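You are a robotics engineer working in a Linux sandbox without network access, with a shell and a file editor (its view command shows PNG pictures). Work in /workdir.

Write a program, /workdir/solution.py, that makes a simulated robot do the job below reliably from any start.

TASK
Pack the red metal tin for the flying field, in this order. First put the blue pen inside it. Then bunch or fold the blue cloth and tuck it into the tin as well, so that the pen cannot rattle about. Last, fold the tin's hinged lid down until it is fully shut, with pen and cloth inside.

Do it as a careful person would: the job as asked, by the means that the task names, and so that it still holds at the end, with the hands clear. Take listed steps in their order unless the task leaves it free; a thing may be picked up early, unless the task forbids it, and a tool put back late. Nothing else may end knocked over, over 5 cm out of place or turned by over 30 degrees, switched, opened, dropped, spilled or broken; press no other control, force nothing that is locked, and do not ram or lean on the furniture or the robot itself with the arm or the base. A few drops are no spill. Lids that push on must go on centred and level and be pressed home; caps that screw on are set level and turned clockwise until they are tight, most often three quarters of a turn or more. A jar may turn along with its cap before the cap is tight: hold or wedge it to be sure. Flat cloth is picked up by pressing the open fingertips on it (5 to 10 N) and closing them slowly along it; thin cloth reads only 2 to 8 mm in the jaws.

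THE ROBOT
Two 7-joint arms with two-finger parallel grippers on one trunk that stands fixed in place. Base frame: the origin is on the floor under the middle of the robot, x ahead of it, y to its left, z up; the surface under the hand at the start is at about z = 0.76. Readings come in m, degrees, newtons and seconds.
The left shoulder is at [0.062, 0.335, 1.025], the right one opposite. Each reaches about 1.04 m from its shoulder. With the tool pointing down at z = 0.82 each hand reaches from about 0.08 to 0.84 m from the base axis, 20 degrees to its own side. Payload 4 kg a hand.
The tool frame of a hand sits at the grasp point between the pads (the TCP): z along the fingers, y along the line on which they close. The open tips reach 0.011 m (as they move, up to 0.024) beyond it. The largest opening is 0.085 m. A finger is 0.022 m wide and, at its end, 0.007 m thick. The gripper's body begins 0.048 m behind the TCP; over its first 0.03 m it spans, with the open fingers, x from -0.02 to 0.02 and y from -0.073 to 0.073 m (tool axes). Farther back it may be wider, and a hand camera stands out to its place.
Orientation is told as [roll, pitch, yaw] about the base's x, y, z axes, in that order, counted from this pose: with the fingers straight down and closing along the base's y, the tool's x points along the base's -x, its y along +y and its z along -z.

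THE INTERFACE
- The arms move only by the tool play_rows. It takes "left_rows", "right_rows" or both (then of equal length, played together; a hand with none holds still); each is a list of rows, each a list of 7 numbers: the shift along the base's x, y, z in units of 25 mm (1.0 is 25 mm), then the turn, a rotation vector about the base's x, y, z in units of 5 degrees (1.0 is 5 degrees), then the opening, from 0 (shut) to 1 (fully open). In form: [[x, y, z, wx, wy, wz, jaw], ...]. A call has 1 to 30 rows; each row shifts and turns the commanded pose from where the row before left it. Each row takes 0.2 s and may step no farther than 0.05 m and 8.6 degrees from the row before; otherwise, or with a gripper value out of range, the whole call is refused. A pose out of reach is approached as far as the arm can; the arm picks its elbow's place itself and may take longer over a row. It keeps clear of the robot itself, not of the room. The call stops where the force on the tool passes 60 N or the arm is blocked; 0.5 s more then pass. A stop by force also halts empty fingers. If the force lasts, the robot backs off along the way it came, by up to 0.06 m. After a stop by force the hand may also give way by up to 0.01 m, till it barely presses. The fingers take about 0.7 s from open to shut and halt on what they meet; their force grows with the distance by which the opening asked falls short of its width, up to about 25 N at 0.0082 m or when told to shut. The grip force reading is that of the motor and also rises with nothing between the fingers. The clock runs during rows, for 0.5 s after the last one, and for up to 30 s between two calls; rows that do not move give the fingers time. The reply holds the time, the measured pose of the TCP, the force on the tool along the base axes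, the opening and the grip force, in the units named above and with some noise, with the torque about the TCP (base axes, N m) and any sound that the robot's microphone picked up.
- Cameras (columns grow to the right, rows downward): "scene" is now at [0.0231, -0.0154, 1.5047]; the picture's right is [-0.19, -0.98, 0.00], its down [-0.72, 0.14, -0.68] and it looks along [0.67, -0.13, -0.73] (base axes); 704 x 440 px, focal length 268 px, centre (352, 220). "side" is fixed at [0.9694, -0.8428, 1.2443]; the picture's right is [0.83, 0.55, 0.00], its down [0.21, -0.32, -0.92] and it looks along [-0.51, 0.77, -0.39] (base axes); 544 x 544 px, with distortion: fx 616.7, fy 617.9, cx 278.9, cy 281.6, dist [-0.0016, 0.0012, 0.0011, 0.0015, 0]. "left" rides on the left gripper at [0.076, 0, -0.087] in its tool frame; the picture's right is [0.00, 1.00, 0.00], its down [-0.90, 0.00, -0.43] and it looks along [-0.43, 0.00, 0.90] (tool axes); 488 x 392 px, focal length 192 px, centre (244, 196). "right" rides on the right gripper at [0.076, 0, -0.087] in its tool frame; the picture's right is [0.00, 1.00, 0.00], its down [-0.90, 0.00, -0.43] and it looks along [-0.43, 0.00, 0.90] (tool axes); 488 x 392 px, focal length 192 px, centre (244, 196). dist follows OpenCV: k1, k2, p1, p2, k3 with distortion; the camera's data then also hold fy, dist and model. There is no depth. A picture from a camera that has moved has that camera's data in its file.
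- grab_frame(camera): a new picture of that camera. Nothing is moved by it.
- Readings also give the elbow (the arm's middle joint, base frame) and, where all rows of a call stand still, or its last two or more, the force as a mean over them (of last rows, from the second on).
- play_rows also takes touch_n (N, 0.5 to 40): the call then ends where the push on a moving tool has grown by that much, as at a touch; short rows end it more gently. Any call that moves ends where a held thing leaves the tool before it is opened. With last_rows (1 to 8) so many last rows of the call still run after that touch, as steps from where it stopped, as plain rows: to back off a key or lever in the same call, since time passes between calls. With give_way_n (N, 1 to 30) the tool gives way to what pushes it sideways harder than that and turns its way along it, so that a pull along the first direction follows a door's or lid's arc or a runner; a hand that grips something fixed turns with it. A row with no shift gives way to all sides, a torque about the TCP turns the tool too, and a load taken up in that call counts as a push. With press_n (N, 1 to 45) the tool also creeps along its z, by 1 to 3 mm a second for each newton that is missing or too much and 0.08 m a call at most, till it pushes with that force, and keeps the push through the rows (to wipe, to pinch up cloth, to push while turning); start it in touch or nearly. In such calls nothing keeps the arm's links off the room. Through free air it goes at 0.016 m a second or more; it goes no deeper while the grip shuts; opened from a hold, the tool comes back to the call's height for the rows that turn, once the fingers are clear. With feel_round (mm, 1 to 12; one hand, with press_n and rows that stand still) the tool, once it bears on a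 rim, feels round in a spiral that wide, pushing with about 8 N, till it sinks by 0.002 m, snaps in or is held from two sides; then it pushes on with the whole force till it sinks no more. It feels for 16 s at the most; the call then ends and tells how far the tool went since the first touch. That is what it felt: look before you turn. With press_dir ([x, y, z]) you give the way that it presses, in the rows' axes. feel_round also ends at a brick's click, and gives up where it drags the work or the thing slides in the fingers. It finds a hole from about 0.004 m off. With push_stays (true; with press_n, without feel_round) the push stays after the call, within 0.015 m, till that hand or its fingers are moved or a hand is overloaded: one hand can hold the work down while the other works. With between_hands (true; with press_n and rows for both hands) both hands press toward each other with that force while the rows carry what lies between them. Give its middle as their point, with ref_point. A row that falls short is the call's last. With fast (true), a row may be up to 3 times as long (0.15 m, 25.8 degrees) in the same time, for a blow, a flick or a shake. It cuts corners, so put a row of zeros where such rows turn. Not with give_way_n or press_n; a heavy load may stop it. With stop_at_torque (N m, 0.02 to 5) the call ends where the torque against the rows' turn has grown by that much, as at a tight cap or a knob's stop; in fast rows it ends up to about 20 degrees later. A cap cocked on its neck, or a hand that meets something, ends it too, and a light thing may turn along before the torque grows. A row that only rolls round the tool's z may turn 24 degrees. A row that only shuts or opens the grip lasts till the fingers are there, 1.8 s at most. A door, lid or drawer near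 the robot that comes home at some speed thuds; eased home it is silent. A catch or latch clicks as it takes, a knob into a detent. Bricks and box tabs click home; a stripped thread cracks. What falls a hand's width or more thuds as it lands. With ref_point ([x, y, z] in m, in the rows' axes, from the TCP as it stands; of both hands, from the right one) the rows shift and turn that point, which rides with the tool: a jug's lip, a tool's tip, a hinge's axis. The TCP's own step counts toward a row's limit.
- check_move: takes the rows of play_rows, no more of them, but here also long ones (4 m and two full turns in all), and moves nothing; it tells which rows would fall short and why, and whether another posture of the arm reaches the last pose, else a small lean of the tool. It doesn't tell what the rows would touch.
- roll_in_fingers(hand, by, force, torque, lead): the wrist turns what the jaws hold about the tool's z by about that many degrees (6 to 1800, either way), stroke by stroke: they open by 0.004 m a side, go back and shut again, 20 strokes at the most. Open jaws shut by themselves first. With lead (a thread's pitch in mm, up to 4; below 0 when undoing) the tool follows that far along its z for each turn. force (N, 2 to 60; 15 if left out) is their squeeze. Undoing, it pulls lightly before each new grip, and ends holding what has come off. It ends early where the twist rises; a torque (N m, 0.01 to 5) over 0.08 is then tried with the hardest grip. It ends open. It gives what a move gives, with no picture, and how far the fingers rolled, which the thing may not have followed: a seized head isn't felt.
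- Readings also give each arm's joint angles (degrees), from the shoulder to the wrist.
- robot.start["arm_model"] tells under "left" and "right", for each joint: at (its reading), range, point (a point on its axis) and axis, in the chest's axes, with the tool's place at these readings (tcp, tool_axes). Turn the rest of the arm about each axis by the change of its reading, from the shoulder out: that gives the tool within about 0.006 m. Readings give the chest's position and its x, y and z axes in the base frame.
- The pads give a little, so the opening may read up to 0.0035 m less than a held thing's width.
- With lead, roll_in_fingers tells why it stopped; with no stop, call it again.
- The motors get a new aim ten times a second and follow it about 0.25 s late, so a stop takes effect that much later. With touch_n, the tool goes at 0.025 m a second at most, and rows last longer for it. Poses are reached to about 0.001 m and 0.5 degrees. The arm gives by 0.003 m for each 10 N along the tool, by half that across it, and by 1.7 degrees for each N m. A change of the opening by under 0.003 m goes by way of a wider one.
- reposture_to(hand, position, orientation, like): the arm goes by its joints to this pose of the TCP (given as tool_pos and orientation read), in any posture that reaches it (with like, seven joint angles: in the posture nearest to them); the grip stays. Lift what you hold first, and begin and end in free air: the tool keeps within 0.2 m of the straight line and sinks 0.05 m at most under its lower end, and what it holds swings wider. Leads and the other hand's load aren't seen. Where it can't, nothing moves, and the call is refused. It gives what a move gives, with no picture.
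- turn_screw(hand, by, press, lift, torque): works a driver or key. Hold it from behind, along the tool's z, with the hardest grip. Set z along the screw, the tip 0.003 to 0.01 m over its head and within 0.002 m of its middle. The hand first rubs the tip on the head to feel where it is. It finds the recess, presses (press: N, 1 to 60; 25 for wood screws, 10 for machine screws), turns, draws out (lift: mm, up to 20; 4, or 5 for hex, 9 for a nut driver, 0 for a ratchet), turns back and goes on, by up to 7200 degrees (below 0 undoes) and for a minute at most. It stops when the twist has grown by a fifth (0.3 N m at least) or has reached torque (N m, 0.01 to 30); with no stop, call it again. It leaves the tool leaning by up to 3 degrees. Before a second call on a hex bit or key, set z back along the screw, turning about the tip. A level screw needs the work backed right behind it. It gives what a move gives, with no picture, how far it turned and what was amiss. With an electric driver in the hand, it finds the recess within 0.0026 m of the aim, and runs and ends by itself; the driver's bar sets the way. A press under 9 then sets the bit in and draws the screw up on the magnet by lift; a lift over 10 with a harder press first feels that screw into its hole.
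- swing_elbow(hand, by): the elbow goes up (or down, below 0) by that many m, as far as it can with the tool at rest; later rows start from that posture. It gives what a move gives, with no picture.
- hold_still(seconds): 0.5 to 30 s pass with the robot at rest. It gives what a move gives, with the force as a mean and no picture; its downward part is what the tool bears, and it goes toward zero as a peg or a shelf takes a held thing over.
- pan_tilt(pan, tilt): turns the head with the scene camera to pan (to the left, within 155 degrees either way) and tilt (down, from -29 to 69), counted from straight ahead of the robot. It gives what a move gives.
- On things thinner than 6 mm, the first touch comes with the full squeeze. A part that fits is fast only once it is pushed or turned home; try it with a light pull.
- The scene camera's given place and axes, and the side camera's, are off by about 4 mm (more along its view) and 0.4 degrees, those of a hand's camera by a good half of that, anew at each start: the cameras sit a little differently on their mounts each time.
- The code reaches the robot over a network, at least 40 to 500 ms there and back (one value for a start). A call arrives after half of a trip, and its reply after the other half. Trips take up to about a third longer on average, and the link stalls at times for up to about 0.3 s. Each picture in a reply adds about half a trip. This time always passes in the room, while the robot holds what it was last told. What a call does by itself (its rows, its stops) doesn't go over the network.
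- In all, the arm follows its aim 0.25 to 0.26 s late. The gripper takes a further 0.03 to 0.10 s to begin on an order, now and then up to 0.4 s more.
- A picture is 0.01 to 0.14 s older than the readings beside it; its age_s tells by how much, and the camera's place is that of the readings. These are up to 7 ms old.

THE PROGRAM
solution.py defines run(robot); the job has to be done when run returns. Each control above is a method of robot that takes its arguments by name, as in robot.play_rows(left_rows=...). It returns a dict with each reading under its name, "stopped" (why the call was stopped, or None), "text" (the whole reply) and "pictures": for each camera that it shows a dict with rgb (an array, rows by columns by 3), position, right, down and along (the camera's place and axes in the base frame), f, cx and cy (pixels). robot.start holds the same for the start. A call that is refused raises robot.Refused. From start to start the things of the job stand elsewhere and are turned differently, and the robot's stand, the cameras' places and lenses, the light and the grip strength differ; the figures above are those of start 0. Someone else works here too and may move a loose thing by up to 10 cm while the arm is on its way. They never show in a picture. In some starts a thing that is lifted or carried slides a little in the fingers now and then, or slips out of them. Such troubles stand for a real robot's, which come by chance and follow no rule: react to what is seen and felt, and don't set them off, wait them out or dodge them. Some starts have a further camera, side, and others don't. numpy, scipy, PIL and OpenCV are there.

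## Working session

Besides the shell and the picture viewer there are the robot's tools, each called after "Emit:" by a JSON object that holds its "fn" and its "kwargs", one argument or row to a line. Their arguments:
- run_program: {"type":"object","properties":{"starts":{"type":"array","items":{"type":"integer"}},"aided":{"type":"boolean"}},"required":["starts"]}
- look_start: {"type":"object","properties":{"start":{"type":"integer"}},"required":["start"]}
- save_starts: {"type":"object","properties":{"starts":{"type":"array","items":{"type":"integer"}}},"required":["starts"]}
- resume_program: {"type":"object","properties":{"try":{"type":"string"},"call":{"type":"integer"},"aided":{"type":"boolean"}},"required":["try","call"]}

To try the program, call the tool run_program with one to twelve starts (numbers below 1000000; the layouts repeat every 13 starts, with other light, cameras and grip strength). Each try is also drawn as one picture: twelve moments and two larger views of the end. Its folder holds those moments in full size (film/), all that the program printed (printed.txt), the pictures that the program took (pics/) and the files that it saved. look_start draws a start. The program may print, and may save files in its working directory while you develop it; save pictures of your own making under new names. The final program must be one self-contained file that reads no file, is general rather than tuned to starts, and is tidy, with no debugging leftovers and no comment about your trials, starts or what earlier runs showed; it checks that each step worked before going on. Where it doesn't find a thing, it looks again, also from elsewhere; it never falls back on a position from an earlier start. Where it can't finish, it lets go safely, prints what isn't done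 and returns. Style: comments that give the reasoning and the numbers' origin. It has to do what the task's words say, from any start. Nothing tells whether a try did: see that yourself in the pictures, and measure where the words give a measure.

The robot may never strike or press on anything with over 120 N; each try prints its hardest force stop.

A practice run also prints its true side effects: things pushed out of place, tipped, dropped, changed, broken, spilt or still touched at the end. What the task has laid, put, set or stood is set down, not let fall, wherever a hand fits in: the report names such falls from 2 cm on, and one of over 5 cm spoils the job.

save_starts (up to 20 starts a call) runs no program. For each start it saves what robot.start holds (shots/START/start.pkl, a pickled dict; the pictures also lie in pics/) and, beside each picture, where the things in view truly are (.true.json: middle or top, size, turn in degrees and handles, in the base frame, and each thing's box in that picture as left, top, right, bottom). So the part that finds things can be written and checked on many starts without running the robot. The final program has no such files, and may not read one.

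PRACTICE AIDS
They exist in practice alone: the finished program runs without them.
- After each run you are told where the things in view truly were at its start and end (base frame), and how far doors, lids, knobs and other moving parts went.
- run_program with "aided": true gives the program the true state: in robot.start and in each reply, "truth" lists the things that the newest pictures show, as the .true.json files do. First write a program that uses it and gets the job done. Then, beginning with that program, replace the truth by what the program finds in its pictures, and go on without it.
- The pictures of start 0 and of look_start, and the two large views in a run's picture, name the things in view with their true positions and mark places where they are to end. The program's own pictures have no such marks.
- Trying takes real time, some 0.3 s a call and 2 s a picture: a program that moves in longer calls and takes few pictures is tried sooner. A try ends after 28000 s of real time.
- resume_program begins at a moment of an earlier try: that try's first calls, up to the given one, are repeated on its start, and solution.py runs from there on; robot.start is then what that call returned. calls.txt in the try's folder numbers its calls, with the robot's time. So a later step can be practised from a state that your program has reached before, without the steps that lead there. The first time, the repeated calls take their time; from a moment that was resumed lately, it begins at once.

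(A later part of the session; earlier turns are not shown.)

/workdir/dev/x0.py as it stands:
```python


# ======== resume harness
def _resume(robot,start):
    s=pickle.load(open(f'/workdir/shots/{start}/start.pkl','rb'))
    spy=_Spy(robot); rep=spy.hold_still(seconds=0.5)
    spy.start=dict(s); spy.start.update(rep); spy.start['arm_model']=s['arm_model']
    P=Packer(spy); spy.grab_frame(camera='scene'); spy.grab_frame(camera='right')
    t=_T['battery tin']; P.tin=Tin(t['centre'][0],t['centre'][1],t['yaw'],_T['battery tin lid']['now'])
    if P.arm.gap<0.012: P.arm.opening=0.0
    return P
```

```bash
cd /workdir && cat build.sh xb.sh && wc -l src/* dev/* && cat src/a_head.py src/b_see.py
```

```text
#!/bin/bash
cd /workdir; cat src/a_head.py src/b_see.py src/c_arm.py src/d_job.py "$@" > solution.py; python3 -c "import ast;ast.parse(open('solution.py').read());exec(open('solution.py').read())"; date
#!/bin/bash
# xb.sh file 'python settings'
cd /workdir; echo "$2" > /tmp/set.py; ./build.sh dev/dbg.py dev/x0.py /tmp/set.py dev/$1.py
  108 src/a_head.py
  385 src/b_see.py
  163 src/c_arm.py
  489 src/d_job.py
   74 dev/base0.py
   67 dev/dbg.py
   31 dev/e1.py
   34 dev/e2.py
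   20 dev/e3.py
   30 dev/fit.py
   21 dev/reach.py
   17 dev/t1.py
   12 dev/t2.py
   33 dev/vis.py
   11 dev/x0.py
    8 dev/x1.py
 1503 total
"""Pack the red tin: pen in, cloth on top of it, lid down.

The right hand does the carrying and its camera does the measuring. Every step
looks again just before it touches anything, since things may have been moved,
and checks its result before the next step begins.

Lengths are in m and angles in degrees, in the base frame unless noted.
"""
import itertools
import math
from typing import NamedTuple

import cv2
import numpy as np
from scipy.ndimage import map_coordinates
from scipy.optimize import least_squares
from scipy.spatial.transform import Rotation

TABLE = 0.76                      # height of the bench, from the robot's description
UP = np.array([0.0, 0.0, 1.0])

# The tin, measured in rectified hand-camera pictures. Its own axes are "along"
# (the hinge), "back" (toward the hinge) and "up", from the middle of its foot.
HALF_LENGTH, HALF_WIDTH, RIM = 0.098, 0.046, 0.066
WALL = 0.0025
HINGE_BACK = 0.0487               # the hinge lies at rim height, just behind the back wall
LID_SPAN = (0.002, 0.096)         # the lid's sheet, counted from the hinge
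LID_SHEET = 0.003                 # its thickness
LID_OPEN = 102.0                  # where the open lid rests
TAB_END = 0.114                   # the metal tab stands out beyond the lid's free edge

# The pen, measured likewise: a blue barrel, then a silver ring and a black tip.
PEN_LENGTH, PEN_BARREL, PEN_RADIUS = 0.14, 0.095, 0.005

# The gripper, from the robot's description.
FULL_GAP = 0.085
TIP_OPEN, TIP_SHUT = 0.011, 0.024  # how far the fingertips reach beyond the TCP
CAMERA_OUT, CAMERA_UP = 0.076, 0.087   # the hand camera's place along the tool's x, and above the TCP

# The shut gripper's outline, measured in the side camera's pictures: how far it stands out
# at these heights above the TCP. Opening adds half the gap along y, up to HAND_WIDEST.
HAND_HEIGHTS = (-0.024, 0.0, 0.022, 0.070, 0.085)
HAND_HALF_Y = (0.007, 0.017, 0.036, 0.065, 0.065)
HAND_CAMERA_SIDE = (0.011, 0.011, 0.020, 0.030, 0.095)
HAND_FAR_SIDE = (0.011, 0.011, 0.020, 0.030, 0.060)
HAND_WIDEST = 0.073


class Setback(Exception):
    """Something did not go as planned; the step is taken up again from a fresh look."""


class Unfinished(Exception):
    """A step cannot be completed; the text says what is left undone."""


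# ---------------------------------------------------------------- geometry

class Pose(NamedTuple):
    """The TCP's place, and the tool's axes as columns."""
    place: np.ndarray
    axes: np.ndarray

    def shifted(self, by):
        return Pose(self.place + by, self.axes)

    def drawn_back(self, distance):
        """This pose moved back along the fingers."""
        return self.shifted(-distance * self.axes[:, 2])


def direction(degrees):
    """The level unit vector with this heading."""
    return np.array([math.cos(math.radians(degrees)), math.sin(math.radians(degrees)), 0.0])


def heading(vector):
    return math.degrees(math.atan2(vector[1], vector[0]))


def wrap(degrees):
    return (degrees + 180.0) % 360.0 - 180.0


def level_distance(a, b):
    return math.hypot(a[0] - b[0], a[1] - b[1])


def turn(rotation_vector):
    return Rotation.from_rotvec(rotation_vector, degrees=True).as_matrix()


def fingers_down(camera_heading):
    """Tool axes (as columns) with the fingers straight down and the camera on the given side."""
    x = direction(camera_heading)
    return np.column_stack([x, np.cross(-UP, x), -UP])


def leaning(axes, toward, degrees):
    """These tool axes, tipped so that the wrist leans toward a level direction."""
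    return turn(np.cross(UP, toward) * degrees) @ axes


def tip_reach(gap):
    """How far the fingertips reach beyond the TCP; their links swing on an arc as they open."""
    return TIP_SHUT - (TIP_SHUT - TIP_OPEN) * (gap / FULL_GAP) ** 2


# ---------------------------------------------------------------- pictures

class View:
    """One picture with its camera and its colour masks."""

    def __init__(self, picture, finger_gap=None, mount=np.zeros(6)):
        """finger_gap is given for a hand camera; mount corrects its place (see set_mount)."""
        self.focal = np.array([picture["f"], picture.get("fy", picture["f"])])
        self.centre = np.array([picture["cx"], picture["cy"]]) - 0.5   # pixel middles are whole numbers
        self.told_eye = np.array(picture["position"], float)
        self.told_axes = np.array([picture["right"], picture["down"], picture["along"]], float)
        self.set_mount(mount)
        rgb = np.ascontiguousarray(picture["rgb"])
        if picture.get("dist") is not None:
            lens = np.array([[self.focal[0], 0, self.centre[0]], [0, self.focal[1], self.centre[1]], [0, 0, 1]])
            rgb = cv2.undistort(rgb, lens, np.array(picture["dist"], float))
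        self.rgb = cv2.GaussianBlur(rgb.astype(np.float32), (0, 0), 0.6)
        self.shape = rgb.shape[:2]

        # The hues are: tin 0 to 8, bench 31 to 42, cloth 212 to 219, pen 237 to 264, each
        # range allowing for the cameras' colour casts. The limits lie between them.
        hue, saturation, value = cv2.split(cv2.cvtColor(self.rgb / 255, cv2.COLOR_RGB2HSV))
        self.value = value
        self.red = ((hue < 17) | (hue > 335)) & (saturation > 0.42) & (value > 0.04)
        self.cloth = (hue > 200) & (hue < 229) & (saturation > 0.26) & (value > 0.2)
        self.pen = (hue >= 229) & (hue < 280) & (saturation > 0.3) & (saturation * value > 0.09)
        self.bluish = self.rgb[..., 2] > self.rgb[..., 0]   # enough to tell things from the tin's dark red inside
        self.fingers = self._finger_mask(finger_gap)

    def _finger_mask(self, gap):
        """Where the hand's own fingers may be: a roof shape with a slot between the pads.

        The tips appear just below the picture's middle row, about 0.12 m from the
        lens. The linkage falls away from them by at least 0.38 rows a column, and
        the palm closes the slot 118 rows below the middle.
        """
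        if gap is None:
            return np.zeros(self.shape, bool)
        rows, columns = np.indices(self.shape)
        aside = np.abs(columns - self.centre[0]) - self.focal[0] * gap / 2 / 0.12
        below = rows - self.centre[1]
        return (below > 4 + 0.38 * np.maximum(aside - 22, 0)) & ((aside > -4) | (below > 118))

    def set_mount(self, mount):
        """Correct the told pose by a shift and a turn, both in the camera's own axes."""
        self.eye = self.told_eye + mount[:3] @ self.told_axes
        self.axes = turn(mount[3:]).T @ self.told_axes

    def depth(self, points):
        return (points - self.eye) @ self.axes[2]

    def project(self, points):
        local = (points - self.eye) @ self.axes.T
        return self.centre + self.focal * local[..., :2] / np.maximum(local[..., 2:], 1e-3)

    def rays(self, pixels):
        flat = (np.asarray(pixels, float) - self.centre) / self.focal
        return flat @ self.axes[:2] + self.axes[2]

    def at_height(self, pixels, z):
        """Where the pixels' rays meet the level plane at z (far off, for rays that rise)."""
        rays = self.rays(pixels)
        return self.eye + rays * (z - self.eye[2]) / np.minimum(rays[..., 2:], -1e-3)

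    def sample(self, image, pixels, outside=0.0):
        return map_coordinates(image.astype(np.float32), [pixels[..., 1], pixels[..., 0]], order=1, cval=outside)

    def fill(self, points):
        """The mask of the convex body spanned by the points, as far as it is before the lens."""
        mask = np.zeros(self.shape, np.uint8)
        points = points[self.depth(points) > 0.01]
        if len(points) >= 3:
            outline = cv2.convexHull(np.round(self.project(points) * 8).astype(np.int32))
            cv2.fillConvexPoly(mask, outline, 1, shift=3)
        return mask > 0

    def cuts_off(self, pixels):
        """Whether a patch runs into the picture's border or the fingers."""
        return bool((pixels < 2).any() or (pixels > np.array(self.shape[::-1]) - 3).any()
                    or self.fingers[np.minimum(pixels[:, 1] + 2, self.shape[0] - 1), pixels[:, 0]].any())


def grown(mask, pixels):
    return cv2.dilate(mask.astype(np.uint8), np.ones((2 * pixels + 1,) * 2, np.uint8)) > 0


def patches(mask, least, bridge=0):
    """The (column, row) pixels of each patch, largest first; gaps of 2 * bridge pixels are crossed."""
    count, labels = cv2.connectedComponents(grown(mask, bridge).astype(np.uint8))
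    sizes = np.bincount(labels[mask], minlength=count)
    return [np.argwhere(mask & (labels == k))[:, ::-1] for k in np.argsort(-sizes) if k and sizes[k] >= least]


def on_bench(point):
    """Whether a place is on the part of the bench that the hands can work on."""
    return 0.15 < point[0] < 1.0 and abs(point[1]) < 0.9


# ---------------------------------------------------------------- finding the tin

class Block(NamedTuple):
    """A rectangular body: its middle, its axes (as rows) and its half sizes."""
    middle: np.ndarray
    axes: np.ndarray
    half: np.ndarray

    def points(self, shares):
        return self.middle + (shares * self.half) @ self.axes


def _block_edges():
    """Points along the 12 edges of a block, in shares of its half sizes, with the axis each runs along."""
    shares, runs = [], []
    for run, count in enumerate((28, 14, 10)):
        for a, b in itertools.product((-1, 1), repeat=2):
            for t in np.linspace(-1, 1, count):
                shares.append(np.insert([float(a), float(b)], run, t))
                runs.append(run)
    return np.array(shares), np.array(runs)


EDGE_SHARES, EDGE_RUNS = _block_edges()


class Tin(NamedTuple):
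    """Where the tin stands, the heading of its hinge, and how far its lid is open."""
    x: float
    y: float
    yaw: float
    lid: float

    @property
    def along(self):
        return direction(self.yaw)

    @property
    def back(self):
        return direction(self.yaw + 90)

    def point(self, along=0.0, back=0.0, up=0.0):
        return np.array([self.x, self.y, TABLE + up]) + along * self.along + back * self.back

    def local(self, points):
        return (points - self.point()) @ np.array([self.along, self.back, UP]).T

    def spoke(self, angle):
        """The direction from the hinge across the lid, were it open by this angle."""
        return -self.back * math.cos(math.radians(angle)) + UP * math.sin(math.radians(angle))

    def on_lid(self, angle, out):
        return self.point(0, HINGE_BACK, RIM) + out * self.spoke(angle)

    def blocks(self):
        near, far = LID_SPAN
        top = self.spoke(self.lid + 90)
        body = Block(self.point(up=RIM / 2), np.array([self.along, self.back, UP]),
                     np.array([HALF_LENGTH, HALF_WIDTH, RIM / 2]))
        lid = Block(self.on_lid(self.lid, (near + far) / 2) + top * LID_SHEET / 2,
                    np.array([self.along, self.spoke(self.lid), top]),
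                    np.array([HALF_LENGTH, (far - near) / 2, LID_SHEET / 2]))
        return body, lid

    def silhouette(self, view):
        body, lid = self.blocks()
        return view.fill(body.points(EDGE_SHARES)) | view.fill(lid.points(EDGE_SHARES))

    def mouth(self, view, margin=0.0):
        """The mask of the opening inside the rim, widened by the margin."""
        half = np.array([HALF_LENGTH - WALL + margin, HALF_WIDTH - WALL + margin, 0.0])
        return view.fill(Block(self.point(up=RIM), np.array([self.along, self.back, UP]), half).points(EDGE_SHARES))

    def obstructs(self, pose, gap, margin=0.004):
        """Whether the hand, come along its fingers to this pose, would touch the tin's rim or lid."""
        body, lid = self.blocks()
        across_lid = [self.on_lid(self.lid, out) + along * self.along
                      for out in np.linspace(0.03, TAB_END, 8) for along in np.linspace(-0.09, 0.09, 19)]
        points = np.vstack([body.points(EDGE_SHARES), lid.points(EDGE_SHARES), across_lid])
        x, y, z = ((points - pose.place) @ pose.axes).T
        half_y = np.minimum(np.interp(-z, HAND_HEIGHTS, HAND_HALF_Y) + gap / 2, HAND_WIDEST)
        return bool(((z < tip_reach(gap) + margin) & (np.abs(y) < half_y + margin)
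                     & (x < np.interp(-z, HAND_HEIGHTS, HAND_CAMERA_SIDE) + margin)
                     & (-x < np.interp(-z, HAND_HEIGHTS, HAND_FAR_SIDE) + margin)).any())

    def shift_from(self, other):
        """How far the tin's ends lie from where they lay."""
        return max(level_distance(self.point(end), other.point(end)) for end in (-HALF_LENGTH, HALF_LENGTH))


def tin_match(tin, view):
    """Overlap (0 to 1) of the model's silhouette with the red near it, where nothing hides it."""
    model = tin.silhouette(view)
    judged = grown(model, 25) & ~(view.fingers | view.cloth | view.pen | (tin.mouth(view) & view.bluish))
    return (model & view.red & judged).sum() / max(((model | view.red) & judged).sum(), 500)


def outline_marks(tin, view, reach):
    """Pair points of the model's outline with the nearest edge of the red, within reach pixels.

    Gives, for the body and the lid: the points (as shares), the edge pixels and the outward normals.
    """
    model = tin.silhouette(view)
    hidden = grown(view.fingers | view.cloth | view.pen, 2)
    steps = np.arange(-reach - 2, reach + 2.1, 0.5)
    marks = []
    for block in tin.blocks():
        # An edge is on the outline where exactly one of its two faces is turned to the lens.
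        eye = (view.eye - block.middle) @ block.axes.T / block.half
        facing = (EDGE_SHARES * eye > 1) & (np.arange(3) != EDGE_RUNS[:, None])
        points = block.points(EDGE_SHARES)
        pixels = view.project(points)
        run = view.project(points + 1e-4 * block.axes[EDGE_RUNS]) - pixels
        normals = run[:, ::-1] * [1, -1] / (np.linalg.norm(run, axis=1, keepdims=True) + 1e-12)
        inward = view.project(points + 1e-3 * (block.middle - points)) - pixels
        normals *= -np.sign((normals * inward).sum(1, keepdims=True))
        keep = ((facing.sum(1) == 1) & (np.abs(EDGE_SHARES).min(1) < 0.99) & (view.depth(points) > 0.02)
                & (view.sample(model, pixels + 3 * normals, 1) < 0.1)
                & (view.sample(model, pixels - 3 * normals) > 0.9))
        shares, pixels, normals = EDGE_SHARES[keep], pixels[keep], normals[keep]

        # The edge is the steepest change of colour with red 2 pixels inside it and none 2 outside.
        lines = pixels[:, None] + steps[:, None] * normals[:, None]
        colour = np.stack([view.sample(view.rgb[..., k], lines) for k in range(3)], -1)
        red, blocked = view.sample(view.red, lines) > 0.5, view.sample(hidden, lines, 1) > 0
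        slope = np.linalg.norm(colour[:, 5:-3] - colour[:, 3:-5], axis=-1)
        allowed = red[:, :-8] & ~red[:, 8:] & ~blocked[:, :-8] & ~blocked[:, 8:]
        best = np.argmax(slope * allowed / (1 + np.abs(steps[4:-4]) / reach), axis=1)
        found = allowed.any(1)
        near = slope ** 4 * (np.abs(np.arange(slope.shape[1]) - best[:, None]) <= 2) + 1e-9
        offsets = near @ steps[4:-4] / near.sum(1)
        marks.append((shares[found], (pixels + offsets[:, None] * normals)[found], normals[found]))
    return marks


def fit_tin(tin, views, free_mount=False):
    """Slide the model until its outline lies on the red edges in all the views.

    With free_mount the views are one hand camera's, from opposite sides, and the
    error of its mount is solved for too. Gives the tin and the mount.
    """
    start = np.r_[tin, np.zeros(6 if free_mount else 0)]
    # Loose ties to the first guess settle what the views leave open. Those of the mount
    # are its errors as the robot's description gives them.
    spread = np.array([0.02, 0.02, 10.0, 5.0] + [0.0025] * 3 + [0.25] * 3)[:len(start)]

    def misfit(values, marks):
        blocks, errors = Tin(*values[:4]).blocks(), [(values - start) / spread]
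        for view, view_marks in zip(views, marks):
            if free_mount:
                view.set_mount(values[4:])
            for block, (shares, edges, normals) in zip(blocks, view_marks):
                errors.append(((view.project(block.points(shares)) - edges) * normals).sum(1))
        return np.concatenate(errors)

    values = start
    for reach in (12, 7, 4, 3):
        marks = [outline_marks(Tin(*values[:4]), view, reach) for view in views]
        values = least_squares(misfit, values, args=(marks,), x_scale=spread, loss="cauchy",
                               f_scale=reach / 3, max_nfev=12).x
        misfit(values, marks)         # leaves the views at the solved mount
    return Tin(*map(float, values[:4])), values[4:]


def search_tin(views, last=None):
    """The tin that best explains a large red patch in these views, or None.

    One silhouette may fit two ways round when the lid shows edge-on, so every guess is
    judged in all the views. A shut tin always does, so it is taken to face as it last did.
    """
    def score(tin):
        return sum(tin_match(tin, view) for view in views)

    shapes = [(yaw, LID_OPEN) for yaw in range(0, 360, 15)]
    if last is not None:
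        shapes += [(last.yaw + turned, 0.0) for turned in range(-45, 46, 15)]
    fits = []
    for view in views:
        guesses = []
        for pixels in patches(view.red & ~view.fingers, 400, bridge=3)[:2]:
            seen = view.at_height(pixels.mean(0), TABLE + RIM)
            if not on_bench(seen):
                continue
            for yaw, lid in shapes:
                # Lay the middle of the model's silhouette on the middle of the patch.
                tin = Tin(seen[0], seen[1], yaw, lid)
                for _ in range(2):
                    shape = cv2.moments((tin.silhouette(view) & ~view.fingers).astype(np.uint8))
                    if shape["m00"]:
                        middle = np.array([shape["m10"], shape["m01"]]) / shape["m00"]
                        shift = seen - view.at_height(middle, TABLE + RIM)
                        tin = tin._replace(x=tin.x + shift[0], y=tin.y + shift[1])
                guesses.append(tin)
        fits += [fit_tin(tin, views)[0] for tin in sorted(guesses, key=score)[-3:]]
    return max(fits, key=score, default=None)


# ---------------------------------------------------------------- finding the pen and the cloth

class Pen(NamedTuple):
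    """The middle of the blue barrel, the direction of the tip, and how well it looks like the pen."""
    barrel: np.ndarray
    tipward: np.ndarray
    likeness: float

    @property
    def middle(self):
        return self.barrel + self.tipward * (PEN_LENGTH - PEN_BARREL) / 2


def spread_axes(points):
    """The mean of points on a level plane, and the directions of their length and width."""
    mean = points.mean(0)
    lengthwise = np.append(np.linalg.eigh(np.cov((points - mean)[:, :2].T))[1][:, 1], 0.0)
    return mean, lengthwise, np.cross(UP, lengthwise)


def find_pens(view, z=TABLE + PEN_RADIUS):
    """Thin deep-blue streaks of about the barrel's size lying at this height, the likeliest first."""
    pens = []
    for pixels in patches(view.pen & ~view.fingers, 12, bridge=2):
        points = view.at_height(pixels, z)
        mean, lengthwise, crosswise = spread_axes(points)
        if not on_bench(mean):
            continue
        along = (points - mean) @ lengthwise
        length = np.ptp(along)
        width = np.std((points - mean) @ crosswise) * math.sqrt(12)   # of an evenly filled strip
        if not 0.55 * PEN_BARREL < length < 1.5 * PEN_BARREL or width > 0.22 * length:
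            continue
        barrel = mean + lengthwise * (along.min() + along.max()) / 2
        # The black tip lies 0.016 to 0.032 m beyond one end of the blue: the darker end.
        beyond = (length / 2 + np.linspace(0.016, 0.032, 9))[:, None]
        light = [view.sample(view.value, view.project(barrel + sign * beyond * lengthwise), 1).mean()
                 for sign in (1, -1)]
        tipward = lengthwise if light[0] < light[1] else -lengthwise
        likeness = math.exp(-((length - PEN_BARREL) / 0.035) ** 2 - ((width - 2 * PEN_RADIUS) / 0.012) ** 2)
        pens.append(Pen(barrel, tipward, likeness * (0.6 if view.cuts_off(pixels) else 1.0)))
    return sorted(pens, key=lambda pen: -pen.likeness)


class Cloth(NamedTuple):
    """A light-blue patch: its middle, the direction of its length, its size, and whether all of it shows."""
    middle: np.ndarray
    lengthwise: np.ndarray
    length: float
    area: float
    whole: bool


def find_cloths(view, z=TABLE):
    """Light-blue patches on the bench, largest first."""
    cloths = []
    for pixels in patches(view.cloth & ~view.fingers, 150, bridge=1):
        points = view.at_height(pixels, z)
        outline = cv2.convexHull(points[:, :2].astype(np.float32))
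        (x, y), sides, angle = cv2.minAreaRect(outline)
        # A pixel covers depth^2 / f^2 square to its ray, and more on a slanting plane.
        area = (view.depth(points) ** 2 / view.focal.prod() / np.abs(view.rays(pixels)[:, 2])).sum()
        if on_bench((x, y)) and max(sides) < 0.32 and area > 0.002:
            lengthwise = direction(angle if sides[0] > sides[1] else angle + 90)
            cloths.append(Cloth(np.array([x, y, z]), lengthwise, max(sides), area, not view.cuts_off(pixels)))
    return sorted(cloths, key=lambda cloth: -cloth.area)


def cloth_share(tin, views):
    """How much of the tin's mouth shows cloth; all of the cloth fills a quarter to a half of it."""
    return np.mean([(view.bluish & ~view.pen)[tin.mouth(view)].mean() for view in views])


def cloth_on_rim(tin, views, margin):
    """The longest stretch of the rim, widened by the margin, that cloth covers in all the views.

    Gives points 0.004 apart, none if the rim is bare. Over the back wall the lid keeps the cloth in.
    """
    along, back = HALF_LENGTH + margin, HALF_WIDTH + margin
    corners = [tin.point(*corner, RIM) for corner in ((-along, back), (-along, -back), (along, -back), (along, back))]
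    stretches = [[]]
    for start, end in zip(corners, corners[1:]):
        points = np.linspace(start, end, round(level_distance(start, end) / 0.004))
        covered = np.all([view.sample(view.cloth, view.project(points)) > 0.5 for view in views], axis=0)
        for is_covered, stretch in itertools.groupby(range(len(points)), key=covered.__getitem__):
            if is_covered:
                stretches.append(list(points[list(stretch)]))
    return max(stretches, key=len)
```

```bash
cd /workdir && cat src/c_arm.py
```

```text
# ---------------------------------------------------------------- moving an arm

ROW_TIME, ROW_SHIFT, ROW_TURN, MOST_ROWS = 0.2, 0.025, 5.0, 30   # units and limit of play_rows
LEVEL_AXES = np.diag([-1.0, 1.0, -1.0])   # the tool's axes at orientation [0, 0, 0]
GIVE = 0.0003                     # how far the arm yields along the tool for each newton
CLEAR_HEIGHT = TABLE + 0.225      # the open lid stands 0.18 high, and the fingertips need 0.024 more


class Arm:
    """One arm. It keeps the commanded pose, since rows count from that and not from the reading."""

    def __init__(self, robot, side):
        self.robot, self.side = robot, side
        self.readings = robot.start
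        self.pose = self.measured
        self.opening = min(self.gap, FULL_GAP)
        self.hang = 0.0               # how far the load may hang under the fingertips
        model = robot.start["arm_model"][side]
        shoulder, elbow, wrist = (np.array(model["point"][joint]) for joint in (1, 3, 5))
        self.shoulder = shoulder + robot.start["chest position"]
        self.upper_arm = np.linalg.norm(elbow - shoulder)
        self.forearm = np.linalg.norm(wrist - elbow)
        self.hand = np.linalg.norm(model["tcp"] - wrist)

    @property
    def measured(self):
        axes = Rotation.from_euler("xyz", self.readings[self.side + "_orientation"], degrees=True).as_matrix()
        return Pose(np.array(self.readings[self.side + "_tool_pos"]), axes @ LEVEL_AXES)

    @property
    def gap(self):
        return self.readings[self.side + "_finger_gap"]

    def holds(self):
        """Whether the shut fingers have something in them; empty they read 0.0001, with the cloth 0.002 or more."""
        return self.opening == 0 and self.gap > 0.0008

    def outward(self, place):
        """The heading from the shoulder to a place."""
        return heading(place - self.shoulder)

    def twist(self, pose):
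        """About the last joint's angle at this pose: 0 with the camera outward, and it ends at 175."""
        return wrap(heading(pose.axes[:, 0]) - self.outward(pose.place))

    def outer_side(self, place, line):
        """Of the two directions along a line, the one for the camera that twists the wrist less."""
        return line if line @ (place - self.shoulder) > 0 else -line

    def wrist(self, pose):
        """From the shoulder to the wrist."""
        return pose.drawn_back(self.hand).place - self.shoulder

    def reaches(self, pose):
        """Whether the pose keeps the elbow between 25 and 140 degrees (it ends at 2 and 145), and the twist free."""
        bend = ((self.wrist(pose) ** 2).sum() - self.upper_arm ** 2 - self.forearm ** 2) \
            / (2 * self.upper_arm * self.forearm)
        return math.cos(math.radians(140)) < bend < math.cos(math.radians(25)) and abs(self.twist(pose)) < 150

    def nearest_reachable(self, pose):
        """The pose itself, or one drawn in toward the shoulder at the same height until it is in reach."""
        inward = -direction(heading(self.wrist(pose)))
        tries = (pose.shifted(inward * by) for by in np.arange(0, 0.4, 0.005))
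        return next((near for near in tries if self.reaches(near)), pose)

    def unfold(self, place):
        """Go to the place with the elbow up and the camera outward, where the wrist turns freely both ways."""
        outward = self.outward(place)
        pose = Pose(np.array(place), fingers_down(outward))
        angles = Rotation.from_matrix(pose.axes @ LEVEL_AXES).as_euler("xyz", degrees=True)
        swivel = outward if self.side == "right" else -outward   # the arms' first joints count opposite ways
        self.readings = self.robot.reposture_to(hand=self.side, position=pose.place.tolist(),
                                                orientation=angles.tolist(), like=[swivel, 15, 0, 85, 0, 80, 0])
        self.pose = pose

    def _play(self, rows, **options):
        """Play the rows; gives why they were stopped, or None."""
        for first in range(0, len(rows), MOST_ROWS):
            part = rows[first:first + MOST_ROWS]
            self.readings = self.robot.play_rows(**{self.side + "_rows": part}, **options)
            if self.readings["stopped"]:
                self.pose = self.measured
            else:
                for row in part:
                    self.pose = Pose(self.pose.place + np.array(row[:3]) * ROW_SHIFT,
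                                     turn(np.array(row[3:6]) * ROW_TURN) @ self.pose.axes)
            if self.readings["stopped"]:
                return self.readings["stopped"]
        return None

    def _rows(self, poses, openings, speed):
        """Rows through the poses at this speed, turning 7 degrees a row at most (8.6 are allowed)."""
        rows, last = [], self.pose
        for pose, opening in zip(poses, openings):
            shift = pose.place - last.place
            rotation = Rotation.from_matrix(pose.axes @ last.axes.T).as_rotvec(degrees=True)
            count = math.ceil(max(np.linalg.norm(shift) / (speed * ROW_TIME), np.linalg.norm(rotation) / 7, 0.1))
            step = np.r_[shift / ROW_SHIFT, rotation / ROW_TURN] / count
            rows += [step.tolist() + [float(opening / FULL_GAP)]] * count
            last = pose
        return rows

    def move(self, *poses, speed=0.17, openings=None):
        """Move through the poses and come to rest, so that a picture may be taken at once."""
        openings = [self.opening] * len(poses) if openings is None else list(openings)
        self.opening = openings[-1]
        stopped = self._play(self._rows(poses + poses[-1:], openings + openings[-1:], speed))
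        if stopped:
            raise Setback(stopped)
        if np.linalg.norm(self.measured.place - self.pose.place) > 0.008:
            self.pose = self.measured
            raise Setback("the hand fell short of its goal")

    def feel(self, pose, force, speed=0.015):
        """Move slowly toward the pose until the hand meets this force; gives how far short it ended."""
        stopped = self._play(self._rows([pose], [self.opening], speed), touch_n=force)
        if stopped and "as much as was asked" not in stopped:
            raise Setback(stopped)
        return float(np.linalg.norm(pose.place - self.pose.place))

    def set_opening(self, opening):
        self.opening = opening
        self._play(self._rows([self.pose] * 2, [opening] * 2, speed=1))

    def gather(self, force):
        """Shut the fingers at 0.025 m a second while pressing their tips on what lies under them."""
        closing = np.arange(self.opening, 0, -0.025 * ROW_TIME).tolist()
        openings = [self.opening] * 2 + closing + [0.0] * 3
        self.opening = 0.0
        self._play(self._rows([self.pose] * len(openings), openings, speed=1), press_n=force)
        self.pose = self.measured.drawn_back(-force * GIVE)

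    def raised(self, pose, height):
        """The pose lifted to at least this height."""
        return self.nearest_reachable(Pose(np.r_[pose.place[:2], max(pose.place[2], height)], pose.axes))

    def withdraw(self):
        """Draw back slowly along the fingers, the way the hand came, until it is well above the tin's rim."""
        lift = (TABLE + 0.17 - self.pose.place[2]) / -self.pose.axes[2, 2]
        if lift > 0.01:
            self.move(self.nearest_reachable(self.pose.drawn_back(lift)), speed=0.08)

    def travel(self, goal, opening=None):
        """Go as near to the goal as the reach allows: straight if it lies in line with the fingers, else over the top.

        Large turns go by way of the camera pointing outward, since the last joint cannot go all round.
        """
        goal = self.nearest_reachable(goal)
        opening = self.opening if opening is None else opening
        off_line = np.linalg.norm(np.cross(goal.place - self.pose.place, self.pose.axes[:, 2]))
        if off_line < 0.025 and Rotation.from_matrix(goal.axes @ self.pose.axes.T).magnitude() < math.radians(20):
            self.move(goal, speed=0.09, openings=[opening])
            return
        self.withdraw()
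        start, end = (self.raised(pose, CLEAR_HEIGHT + self.hang) for pose in (self.pose, goal))
        poses = [start, end, goal]
        if abs(self.twist(end) - self.twist(start)) > 90:
            middle = (start.place + end.place) / 2
            axes = fingers_down(self.outward(middle) + (self.twist(start) + self.twist(end)) / 2)
            poses.insert(1, self.nearest_reachable(Pose(middle, axes)))
        self.move(*poses, openings=[self.opening] * (len(poses) - 1) + [opening])
```

```bash
cd /workdir && sed -n 1,330p src/d_job.py
```

```text
# ---------------------------------------------------------------- the job

ATTEMPTS = 8
GOOD_MATCH = 0.75                 # a true fit of the tin overlaps its red by 0.83 to 0.98

# The shut gripper is 0.07 wide just above its pads and 0.13 at its knuckles, wider than
# the tin's mouth (0.087) and in the way of the lid. Fitting its outline into the tin's
# gives the deepest pose: leaning 12 degrees to the front, with the TCP 0.010 behind the
# middle and 0.041 above the bench, which leaves the tips 0.014 above the tin's floor.
TIN_LEAN, DEEP_BACK, DEEP_UP = 12.0, 0.010, 0.041
RELEASE_GAP = 0.018               # frees the pen or the cloth, and still fits through the mouth
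PEN_GAP = 0.026                   # 0.008 to spare on each side of the pen, and slim among clutter
PINCH_GAP = 0.05                  # both tips land on an end wall (0.092), or on the tin's floor

# The lid is led by its tab, which lies loosely between the pads: the back pad tips it over,
# and the front pad then bears it, so that one has little play. The fingers reach TAB_INSET
# past the tab's end (it stands out 0.018). To get under the tab of the level lid they lean
# LID_LEAN to the front; at more than LID_SLANT to the lid the tab would slide off the pad.
TAB_INSET, TAB_THICKNESS, FRONT_PLAY, BACK_PLAY = 0.015, 0.004, 0.002, 0.012
LID_LEAN, LID_SLANT = 35.0, 70.0

# Places to look from, as (x, y, height above the bench, lean toward the shoulder, camera's
# side counted from straight ahead). The first two cover the near and the far half of the
# bench; the others see it from elsewhere.
LOOKOUTS = ((0.38, -0.20, 0.36, 0, 0), (0.58, -0.28, 0.30, 15, 0), (0.40, 0.05, 0.33, 0, 0),
            (0.38, -0.50, 0.33, 0, 0), (0.56, -0.50, 0.30, 15, 0), (0.52, -0.05, 0.30, 20, 20),
            (0.48, -0.35, 0.36, 0, 90), (0.48, -0.10, 0.36, 0, -60))


class Packer:
    """What is known of the bench, and the steps of the job."""

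    def __init__(self, robot):
        self.robot = robot
        self.arm, self.other_arm = Arm(robot, "right"), Arm(robot, "left")
        self.mount = np.zeros(6)      # the right camera's error on its mount
        self.tin = None               # the tin as last measured
        self.pen = None               # the pen as last measured
        self.pen_near = None          # where to look first for the pen, and for the cloth
        self.cloth_near = None
        self.other_blue = []          # light-blue things that are not the cloth
        self.pen_in_hand = None       # the pen in the tool's axes, once it has been gripped
        self.cloth_taken = False
        self.taken_at = None          # the pose in which the last thing was picked up
        self.lid_blocked = False      # the lid came down but did not shut cleanly

    def persist(self, step, goal):
        """Repeat a step until it reports that its goal is reached."""
        for attempt in range(ATTEMPTS):
            try:
                if step(attempt):
                    return
            except Setback as setback:
                print(f"Trying again: {setback}.")
        raise Unfinished(f"{ATTEMPTS} attempts did not get {goal}")

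    # ------------------------------------------------------------ looking

    def look(self):
        return View(self.robot.grab_frame(camera="right")["pictures"]["right"], self.arm.gap, self.mount)

    def look_from_head(self):
        return View(self.robot.grab_frame(camera="scene")["pictures"]["scene"])

    def look_down(self, place, camera_heading, height=TABLE + 0.29, lean=0.0):
        """A picture from over the place; leaning the wrist away from the camera makes it look farther ahead."""
        side = direction(camera_heading)
        axes = leaning(fingers_down(camera_heading), -side, lean)
        # The fingers leave the picture free from 20 degrees ahead of their line to 25 behind it.
        eye = np.r_[place[:2], height + CAMERA_UP] + 0.03 * side
        self.arm.travel(Pose(eye - axes @ [CAMERA_OUT, 0, -CAMERA_UP], axes))
        return self.look()

    def look_around(self):
        """Pictures from one lookout after another."""
        for x, y, height, lean, side in LOOKOUTS:
            axes = leaning(fingers_down(side), -direction(side), lean)
            self.arm.travel(Pose(np.array([x, y, TABLE + height]), axes))
            yield self.look()

    def prepare(self):
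        """Put the left arm aside, take a first look from the head, and measure the tin."""
        self.other_arm.unfold((0.33, 0.60, TABLE + 0.40))
        self.arm.unfold((0.42, -0.42, TABLE + 0.40))
        self.robot.pan_tilt(pan=-10, tilt=55)
        head = self.look_from_head()
        blue = find_cloths(head)
        if blue and blue[0].area > 0.012:   # flat it covers 0.026 m^2, no other blue thing over 0.007
            self.cloth_near = blue.pop(0).middle
        self.other_blue = [patch.middle for patch in blue]
        self.pen_near = next((pen.barrel for pen in find_pens(head)), None)
        self.tin = search_tin([head])
        self.find_tin()

    def find_tin(self):
        """Measure the tin from two opposite sides; the camera's own error cancels between them."""
        lookouts, rough = self.look_around(), self.tin
        while True:
            if rough is not None:
                middle = rough.point()
                sides = (90, -90) if self.arm.twist(self.arm.pose) > 0 else (-90, 90)
                views = [self.look_down(middle, self.arm.outward(middle) + side) for side in sides]
                tin = search_tin(views, self.tin)
                if tin is not None and level_distance(tin.point(), middle) < 0.12:
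                    tin, mount = fit_tin(tin, views, free_mount=True)
                    if min(tin_match(tin, view) for view in views) > GOOD_MATCH:
                        self.tin, self.mount = tin, mount
                        return
            view = next(lookouts, None)
            if view is None:
                raise Unfinished("the tin was not found")
            rough = search_tin([view, self.look_from_head()], self.tin)

    def refit_tin(self, *views):
        """The tin as new pictures show it, or None if they do not show it near where it was."""
        tin = fit_tin(self.tin, views)[0]
        stayed = min(tin_match(tin, view) for view in views) > GOOD_MATCH and tin.shift_from(self.tin) < 0.012
        return tin if stayed else None

    def watch_tin(self, take_views):
        """Views of the tin; if it has been moved, it is found again and they are taken anew."""
        for _ in range(ATTEMPTS):
            views = take_views()
            tin = self.refit_tin(*views)
            if tin is not None:
                self.tin = tin
                return views
            self.find_tin()
        raise Setback("the tin keeps moving")

    def hover_over_tin(self, deep_pose):
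        """Stand above deep_pose(), just clear of the lid, and give the view from there."""
        def take_view():
            self.arm.travel(deep_pose().drawn_back(0.19))
            return [self.look()]
        return self.watch_tin(take_view)[0]

    def look_from_corners(self):
        """Two slanting views from opposite corners of the tin; between them they show its rim from all sides."""
        def take_views():
            side = self.arm.outer_side(self.tin.point(), self.tin.back)
            # Standing 0.05 aside at 0.25 above the rim, the camera is leant 11 degrees to face the tin.
            return [self.look_down(self.tin.point(0.12 * sign) + (0.05 * sign - 0.03) * side, heading(side),
                                   CLEAR_HEIGHT + 0.015, lean=-11 * sign) for sign in (-1, 1)]
        return self.watch_tin(take_views)

    # ------------------------------------------------------------ poses

    def grip_pose(self, point, line, gap, most_roll=0):
        """The most upright pose with the fingertips at the point and the jaws closing across the line.

        It is in reach and clear of the tin, or None. Leaning along the line keeps both
        tips level, so that is preferred; it stops at 20 degrees on the camera's side,
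        where the camera is still 0.07 above the tips.
        """
        outer = self.arm.outer_side(point, line)
        options = itertools.product((1, -1), range(-40, 21, 4), range(-most_roll, most_roll + 1, 4))
        for flip, pitch, roll in sorted(options, key=lambda o: 10 * (o[0] < 0) + abs(o[1]) + 3 * abs(o[2])):
            side = flip * outer
            axes = leaning(leaning(fingers_down(heading(side)), side, pitch), np.cross(UP, side), roll)
            pose = Pose(point, axes).drawn_back(tip_reach(gap))
            if self.arm.reaches(pose) and not self.tin.obstructs(pose, gap):
                return pose
        return None

    def deep_pose(self, along=0.0, pitch=0.0):
        """The deepest pose in the tin; along and pitch count toward the camera's side."""
        side = self.arm.outer_side(self.tin.point(), self.tin.along)
        place = self.tin.point(0, DEEP_BACK, DEEP_UP) + along * side
        # For a tin at the edge of reach, the wrist leans in along the tin's length as well.
        for less in (0, 10, 20, 30):
            axes = leaning(leaning(fingers_down(heading(side)), side, pitch - less), -self.tin.back, TIN_LEAN)
            if self.arm.reaches(Pose(place, axes)):
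                return Pose(place, axes)
        raise Unfinished("the tin is out of reach")

    def set_into_tin(self, deep_pose, force):
        """From the hover, go down into the tin, with a last look from just above its rim, and let go there."""
        self.arm.travel(deep_pose().drawn_back(0.11))
        if self.refit_tin(self.look()) is None:
            raise Setback("the tin is no longer under the hand")
        if not self.arm.holds():
            raise Setback("the hand is empty")
        self.arm.feel(deep_pose().drawn_back(0.03), force, speed=0.025)
        if self.arm.feel(deep_pose(), force) > 0.015:
            raise Setback("the hand met something on its way into the tin")
        self.arm.set_opening(RELEASE_GAP)
        self.arm.hang = 0.0

    # ------------------------------------------------------------ the pen

    def find_pen(self):
        """Bring the camera over the pen, and measure its place and height from two sides."""
        def candidates():
            if self.pen_near is not None:
                yield self.pen_near
            for view in self.look_around():
                yield from (pen.barrel for pen in find_pens(view)[:2])

        for place in candidates():
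            outward = self.arm.outward(place)
            eyes, rays = [], []
            for aside in (0.05, -0.05):
                # Standing back and leaning 15 degrees lets the camera see to the far side of the bench.
                view = self.look_down(place - 0.08 * direction(outward) + aside * direction(outward + 90),
                                      outward, CLEAR_HEIGHT + 0.02, lean=15)
                pen = next((pen for pen in find_pens(view) if pen.likeness > 0.3), None)
                if pen is None:
                    break
                place = pen.barrel
                eyes.append(view.eye)
                rays.append(pen.barrel - view.eye)
            else:
                shares = np.linalg.lstsq(np.column_stack([rays[0], -rays[1]]), eyes[1] - eyes[0], rcond=None)[0]
                z = (eyes[0] + shares[0] * rays[0])[2]
                # The two rays give the height to about 0.004; only a clear rise counts as lying on something.
                z = z if TABLE + 0.013 < z < TABLE + 0.1 else TABLE + PEN_RADIUS
                self.pen = next(iter(find_pens(view, z)), pen)
                self.pen_near = self.pen.barrel
                return
        raise Unfinished("the pen was not found")

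    def pen_grip(self, slide):
        """The pose that has the barrel between the fingertips, this far from its middle."""
        under = self.pen.barrel + slide * self.pen.tipward - PEN_RADIUS * UP
        pose = self.grip_pose(under, self.pen.tipward, PEN_GAP, most_roll=24)
        if pose is None:
            raise Setback("the hand does not fit to the pen")
        return pose

    def pick_pen(self, slide):
        """Grip the barrel, with two more looks on the way down."""
        for distance in (0.11, 0.045):
            self.arm.travel(self.pen_grip(slide).drawn_back(distance), PEN_GAP)
            seen = next(iter(find_pens(self.look(), self.pen.barrel[2])), None)
            if seen is None or level_distance(seen.barrel, self.pen.barrel) > 0.015:
                raise Setback("the pen is no longer where it was")
            self.pen = seen
        grip = self.pen_grip(slide)
        self.arm.travel(grip.drawn_back(0.02))
        if self.arm.feel(grip.drawn_back(-0.008), force=3) > 0.018:
            raise Setback("a fingertip met something beside the pen")
        # The tips move 0.0012 outward as they shut, and should not drag on the bench.
        self.arm.move(self.arm.pose.shifted(0.0015 * UP))
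        self.arm.set_opening(0.0)
        if not 0.005 < self.arm.gap < 0.014:   # the barrel reads 0.010
            self.arm.set_opening(PEN_GAP)
            raise Setback("the fingers missed the pen")
        self.taken_at = place, axes = self.arm.pose
        self.pen_in_hand = Pen((self.pen.barrel - place) @ axes, self.pen.tipward @ axes, 1.0)
        self.arm.hang = 0.02
        self.arm.move(self.arm.pose.drawn_back(0.03), speed=0.05)

    def see_held_pen(self, view):
        """Note how far the pen has slid in the fingers, from the barrel's end on the camera's side."""
        held, (place, axes) = self.pen_in_hand, self.arm.measured
        outward = held.tipward * math.copysign(1, held.tipward[0])
        steps = np.arange(0.0, PEN_BARREL, 0.001)
        line = place + (held.barrel + steps[:, None] * outward) @ axes.T
        blue = view.sample(grown(view.pen, 3), view.project(line)) > 0.5
        if blue.any():
            slid = steps[blue].max() - 0.002 - PEN_BARREL / 2   # growing the mask adds 0.002
            self.pen_in_hand = held._replace(barrel=held.barrel + slid * outward)

    def lower_pen(self):
        """Lay the pen along the middle of the tin's floor."""
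        def deep_pose():
            # Tip down by 8 degrees, so that the pen's long end is at the floor when it is let go.
            held = self.pen_in_hand
            droop = math.degrees(math.asin(held.tipward[2]))
            return self.deep_pose(-held.middle[0], np.clip(math.copysign(1, held.tipward[0]) * (8 - droop), -20, 20))

        self.see_held_pen(self.hover_over_tin(deep_pose))
        self.set_into_tin(deep_pose, force=2.5)

    def pen_shows_in_tin(self, view):
        """Whether the barrel is seen lying on the tin's floor, where it has room for 35 degrees of turn."""
        for pen in find_pens(view, TABLE + WALL + PEN_RADIUS):
            along, back, _ = np.abs(self.tin.local(pen.barrel))
            if along < HALF_LENGTH - 0.035 and back < HALF_WIDTH and abs(pen.tipward @ self.tin.along) > 0.75:
                return True
        return False

    def put_pen(self, attempt):
        """One round: unless the pen is seen in the tin, take it from where it is and lay it in."""
        if not self.arm.holds():
            if self.pen_in_hand is not None:
                self.pen_near, self.pen_in_hand = self.arm.pose.place, None   # it left the hand about here
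                if self.pen_shows_in_tin(self.hover_over_tin(self.deep_pose)):
                    return True
            self.find_pen()
            if self.pen_shows_in_tin(self.look()):
                return True
            # After two misses, something may be in the fingertips' way.
            self.pick_pen(slide=(0.0, 0.0, 0.02, -0.015)[attempt % 4])
        self.lower_pen()
        return False

    # ------------------------------------------------------------ the cloth

    def cloth_in(self, view):
        return next((patch for patch in find_cloths(view)
                     if all(level_distance(patch.middle, other) > 0.06 for other in self.other_blue)), None)

    def find_cloth(self):
        """The cloth as seen from straight above."""
        def candidates():
            if self.cloth_near is not None:
                yield self.cloth_near
            yield from (cloth.middle for cloth in map(self.cloth_in, self.look_around()) if cloth is not None)

        for place in candidates():
            for _ in range(3):   # a patch at the picture's edge is followed until all of it shows
                cloth = self.cloth_in(self.look_down(place, self.arm.outward(place)))
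                if cloth is None:
                    break
                if cloth.whole or level_distance(cloth.middle, place) < 0.02:
                    self.cloth_near = cloth.middle
                    return cloth
                place = cloth.middle
        raise Unfinished("the cloth was not found")

    def first_grip(self, points, lines, gap):
        """The grip for the first of the points, and then of the lines, that the hand fits to."""
        for point, line in itertools.product(points, lines):
            pose = self.grip_pose(point, line, gap)
            if pose is not None:
                return pose
        raise Setback("the hand does not fit to the cloth")
```

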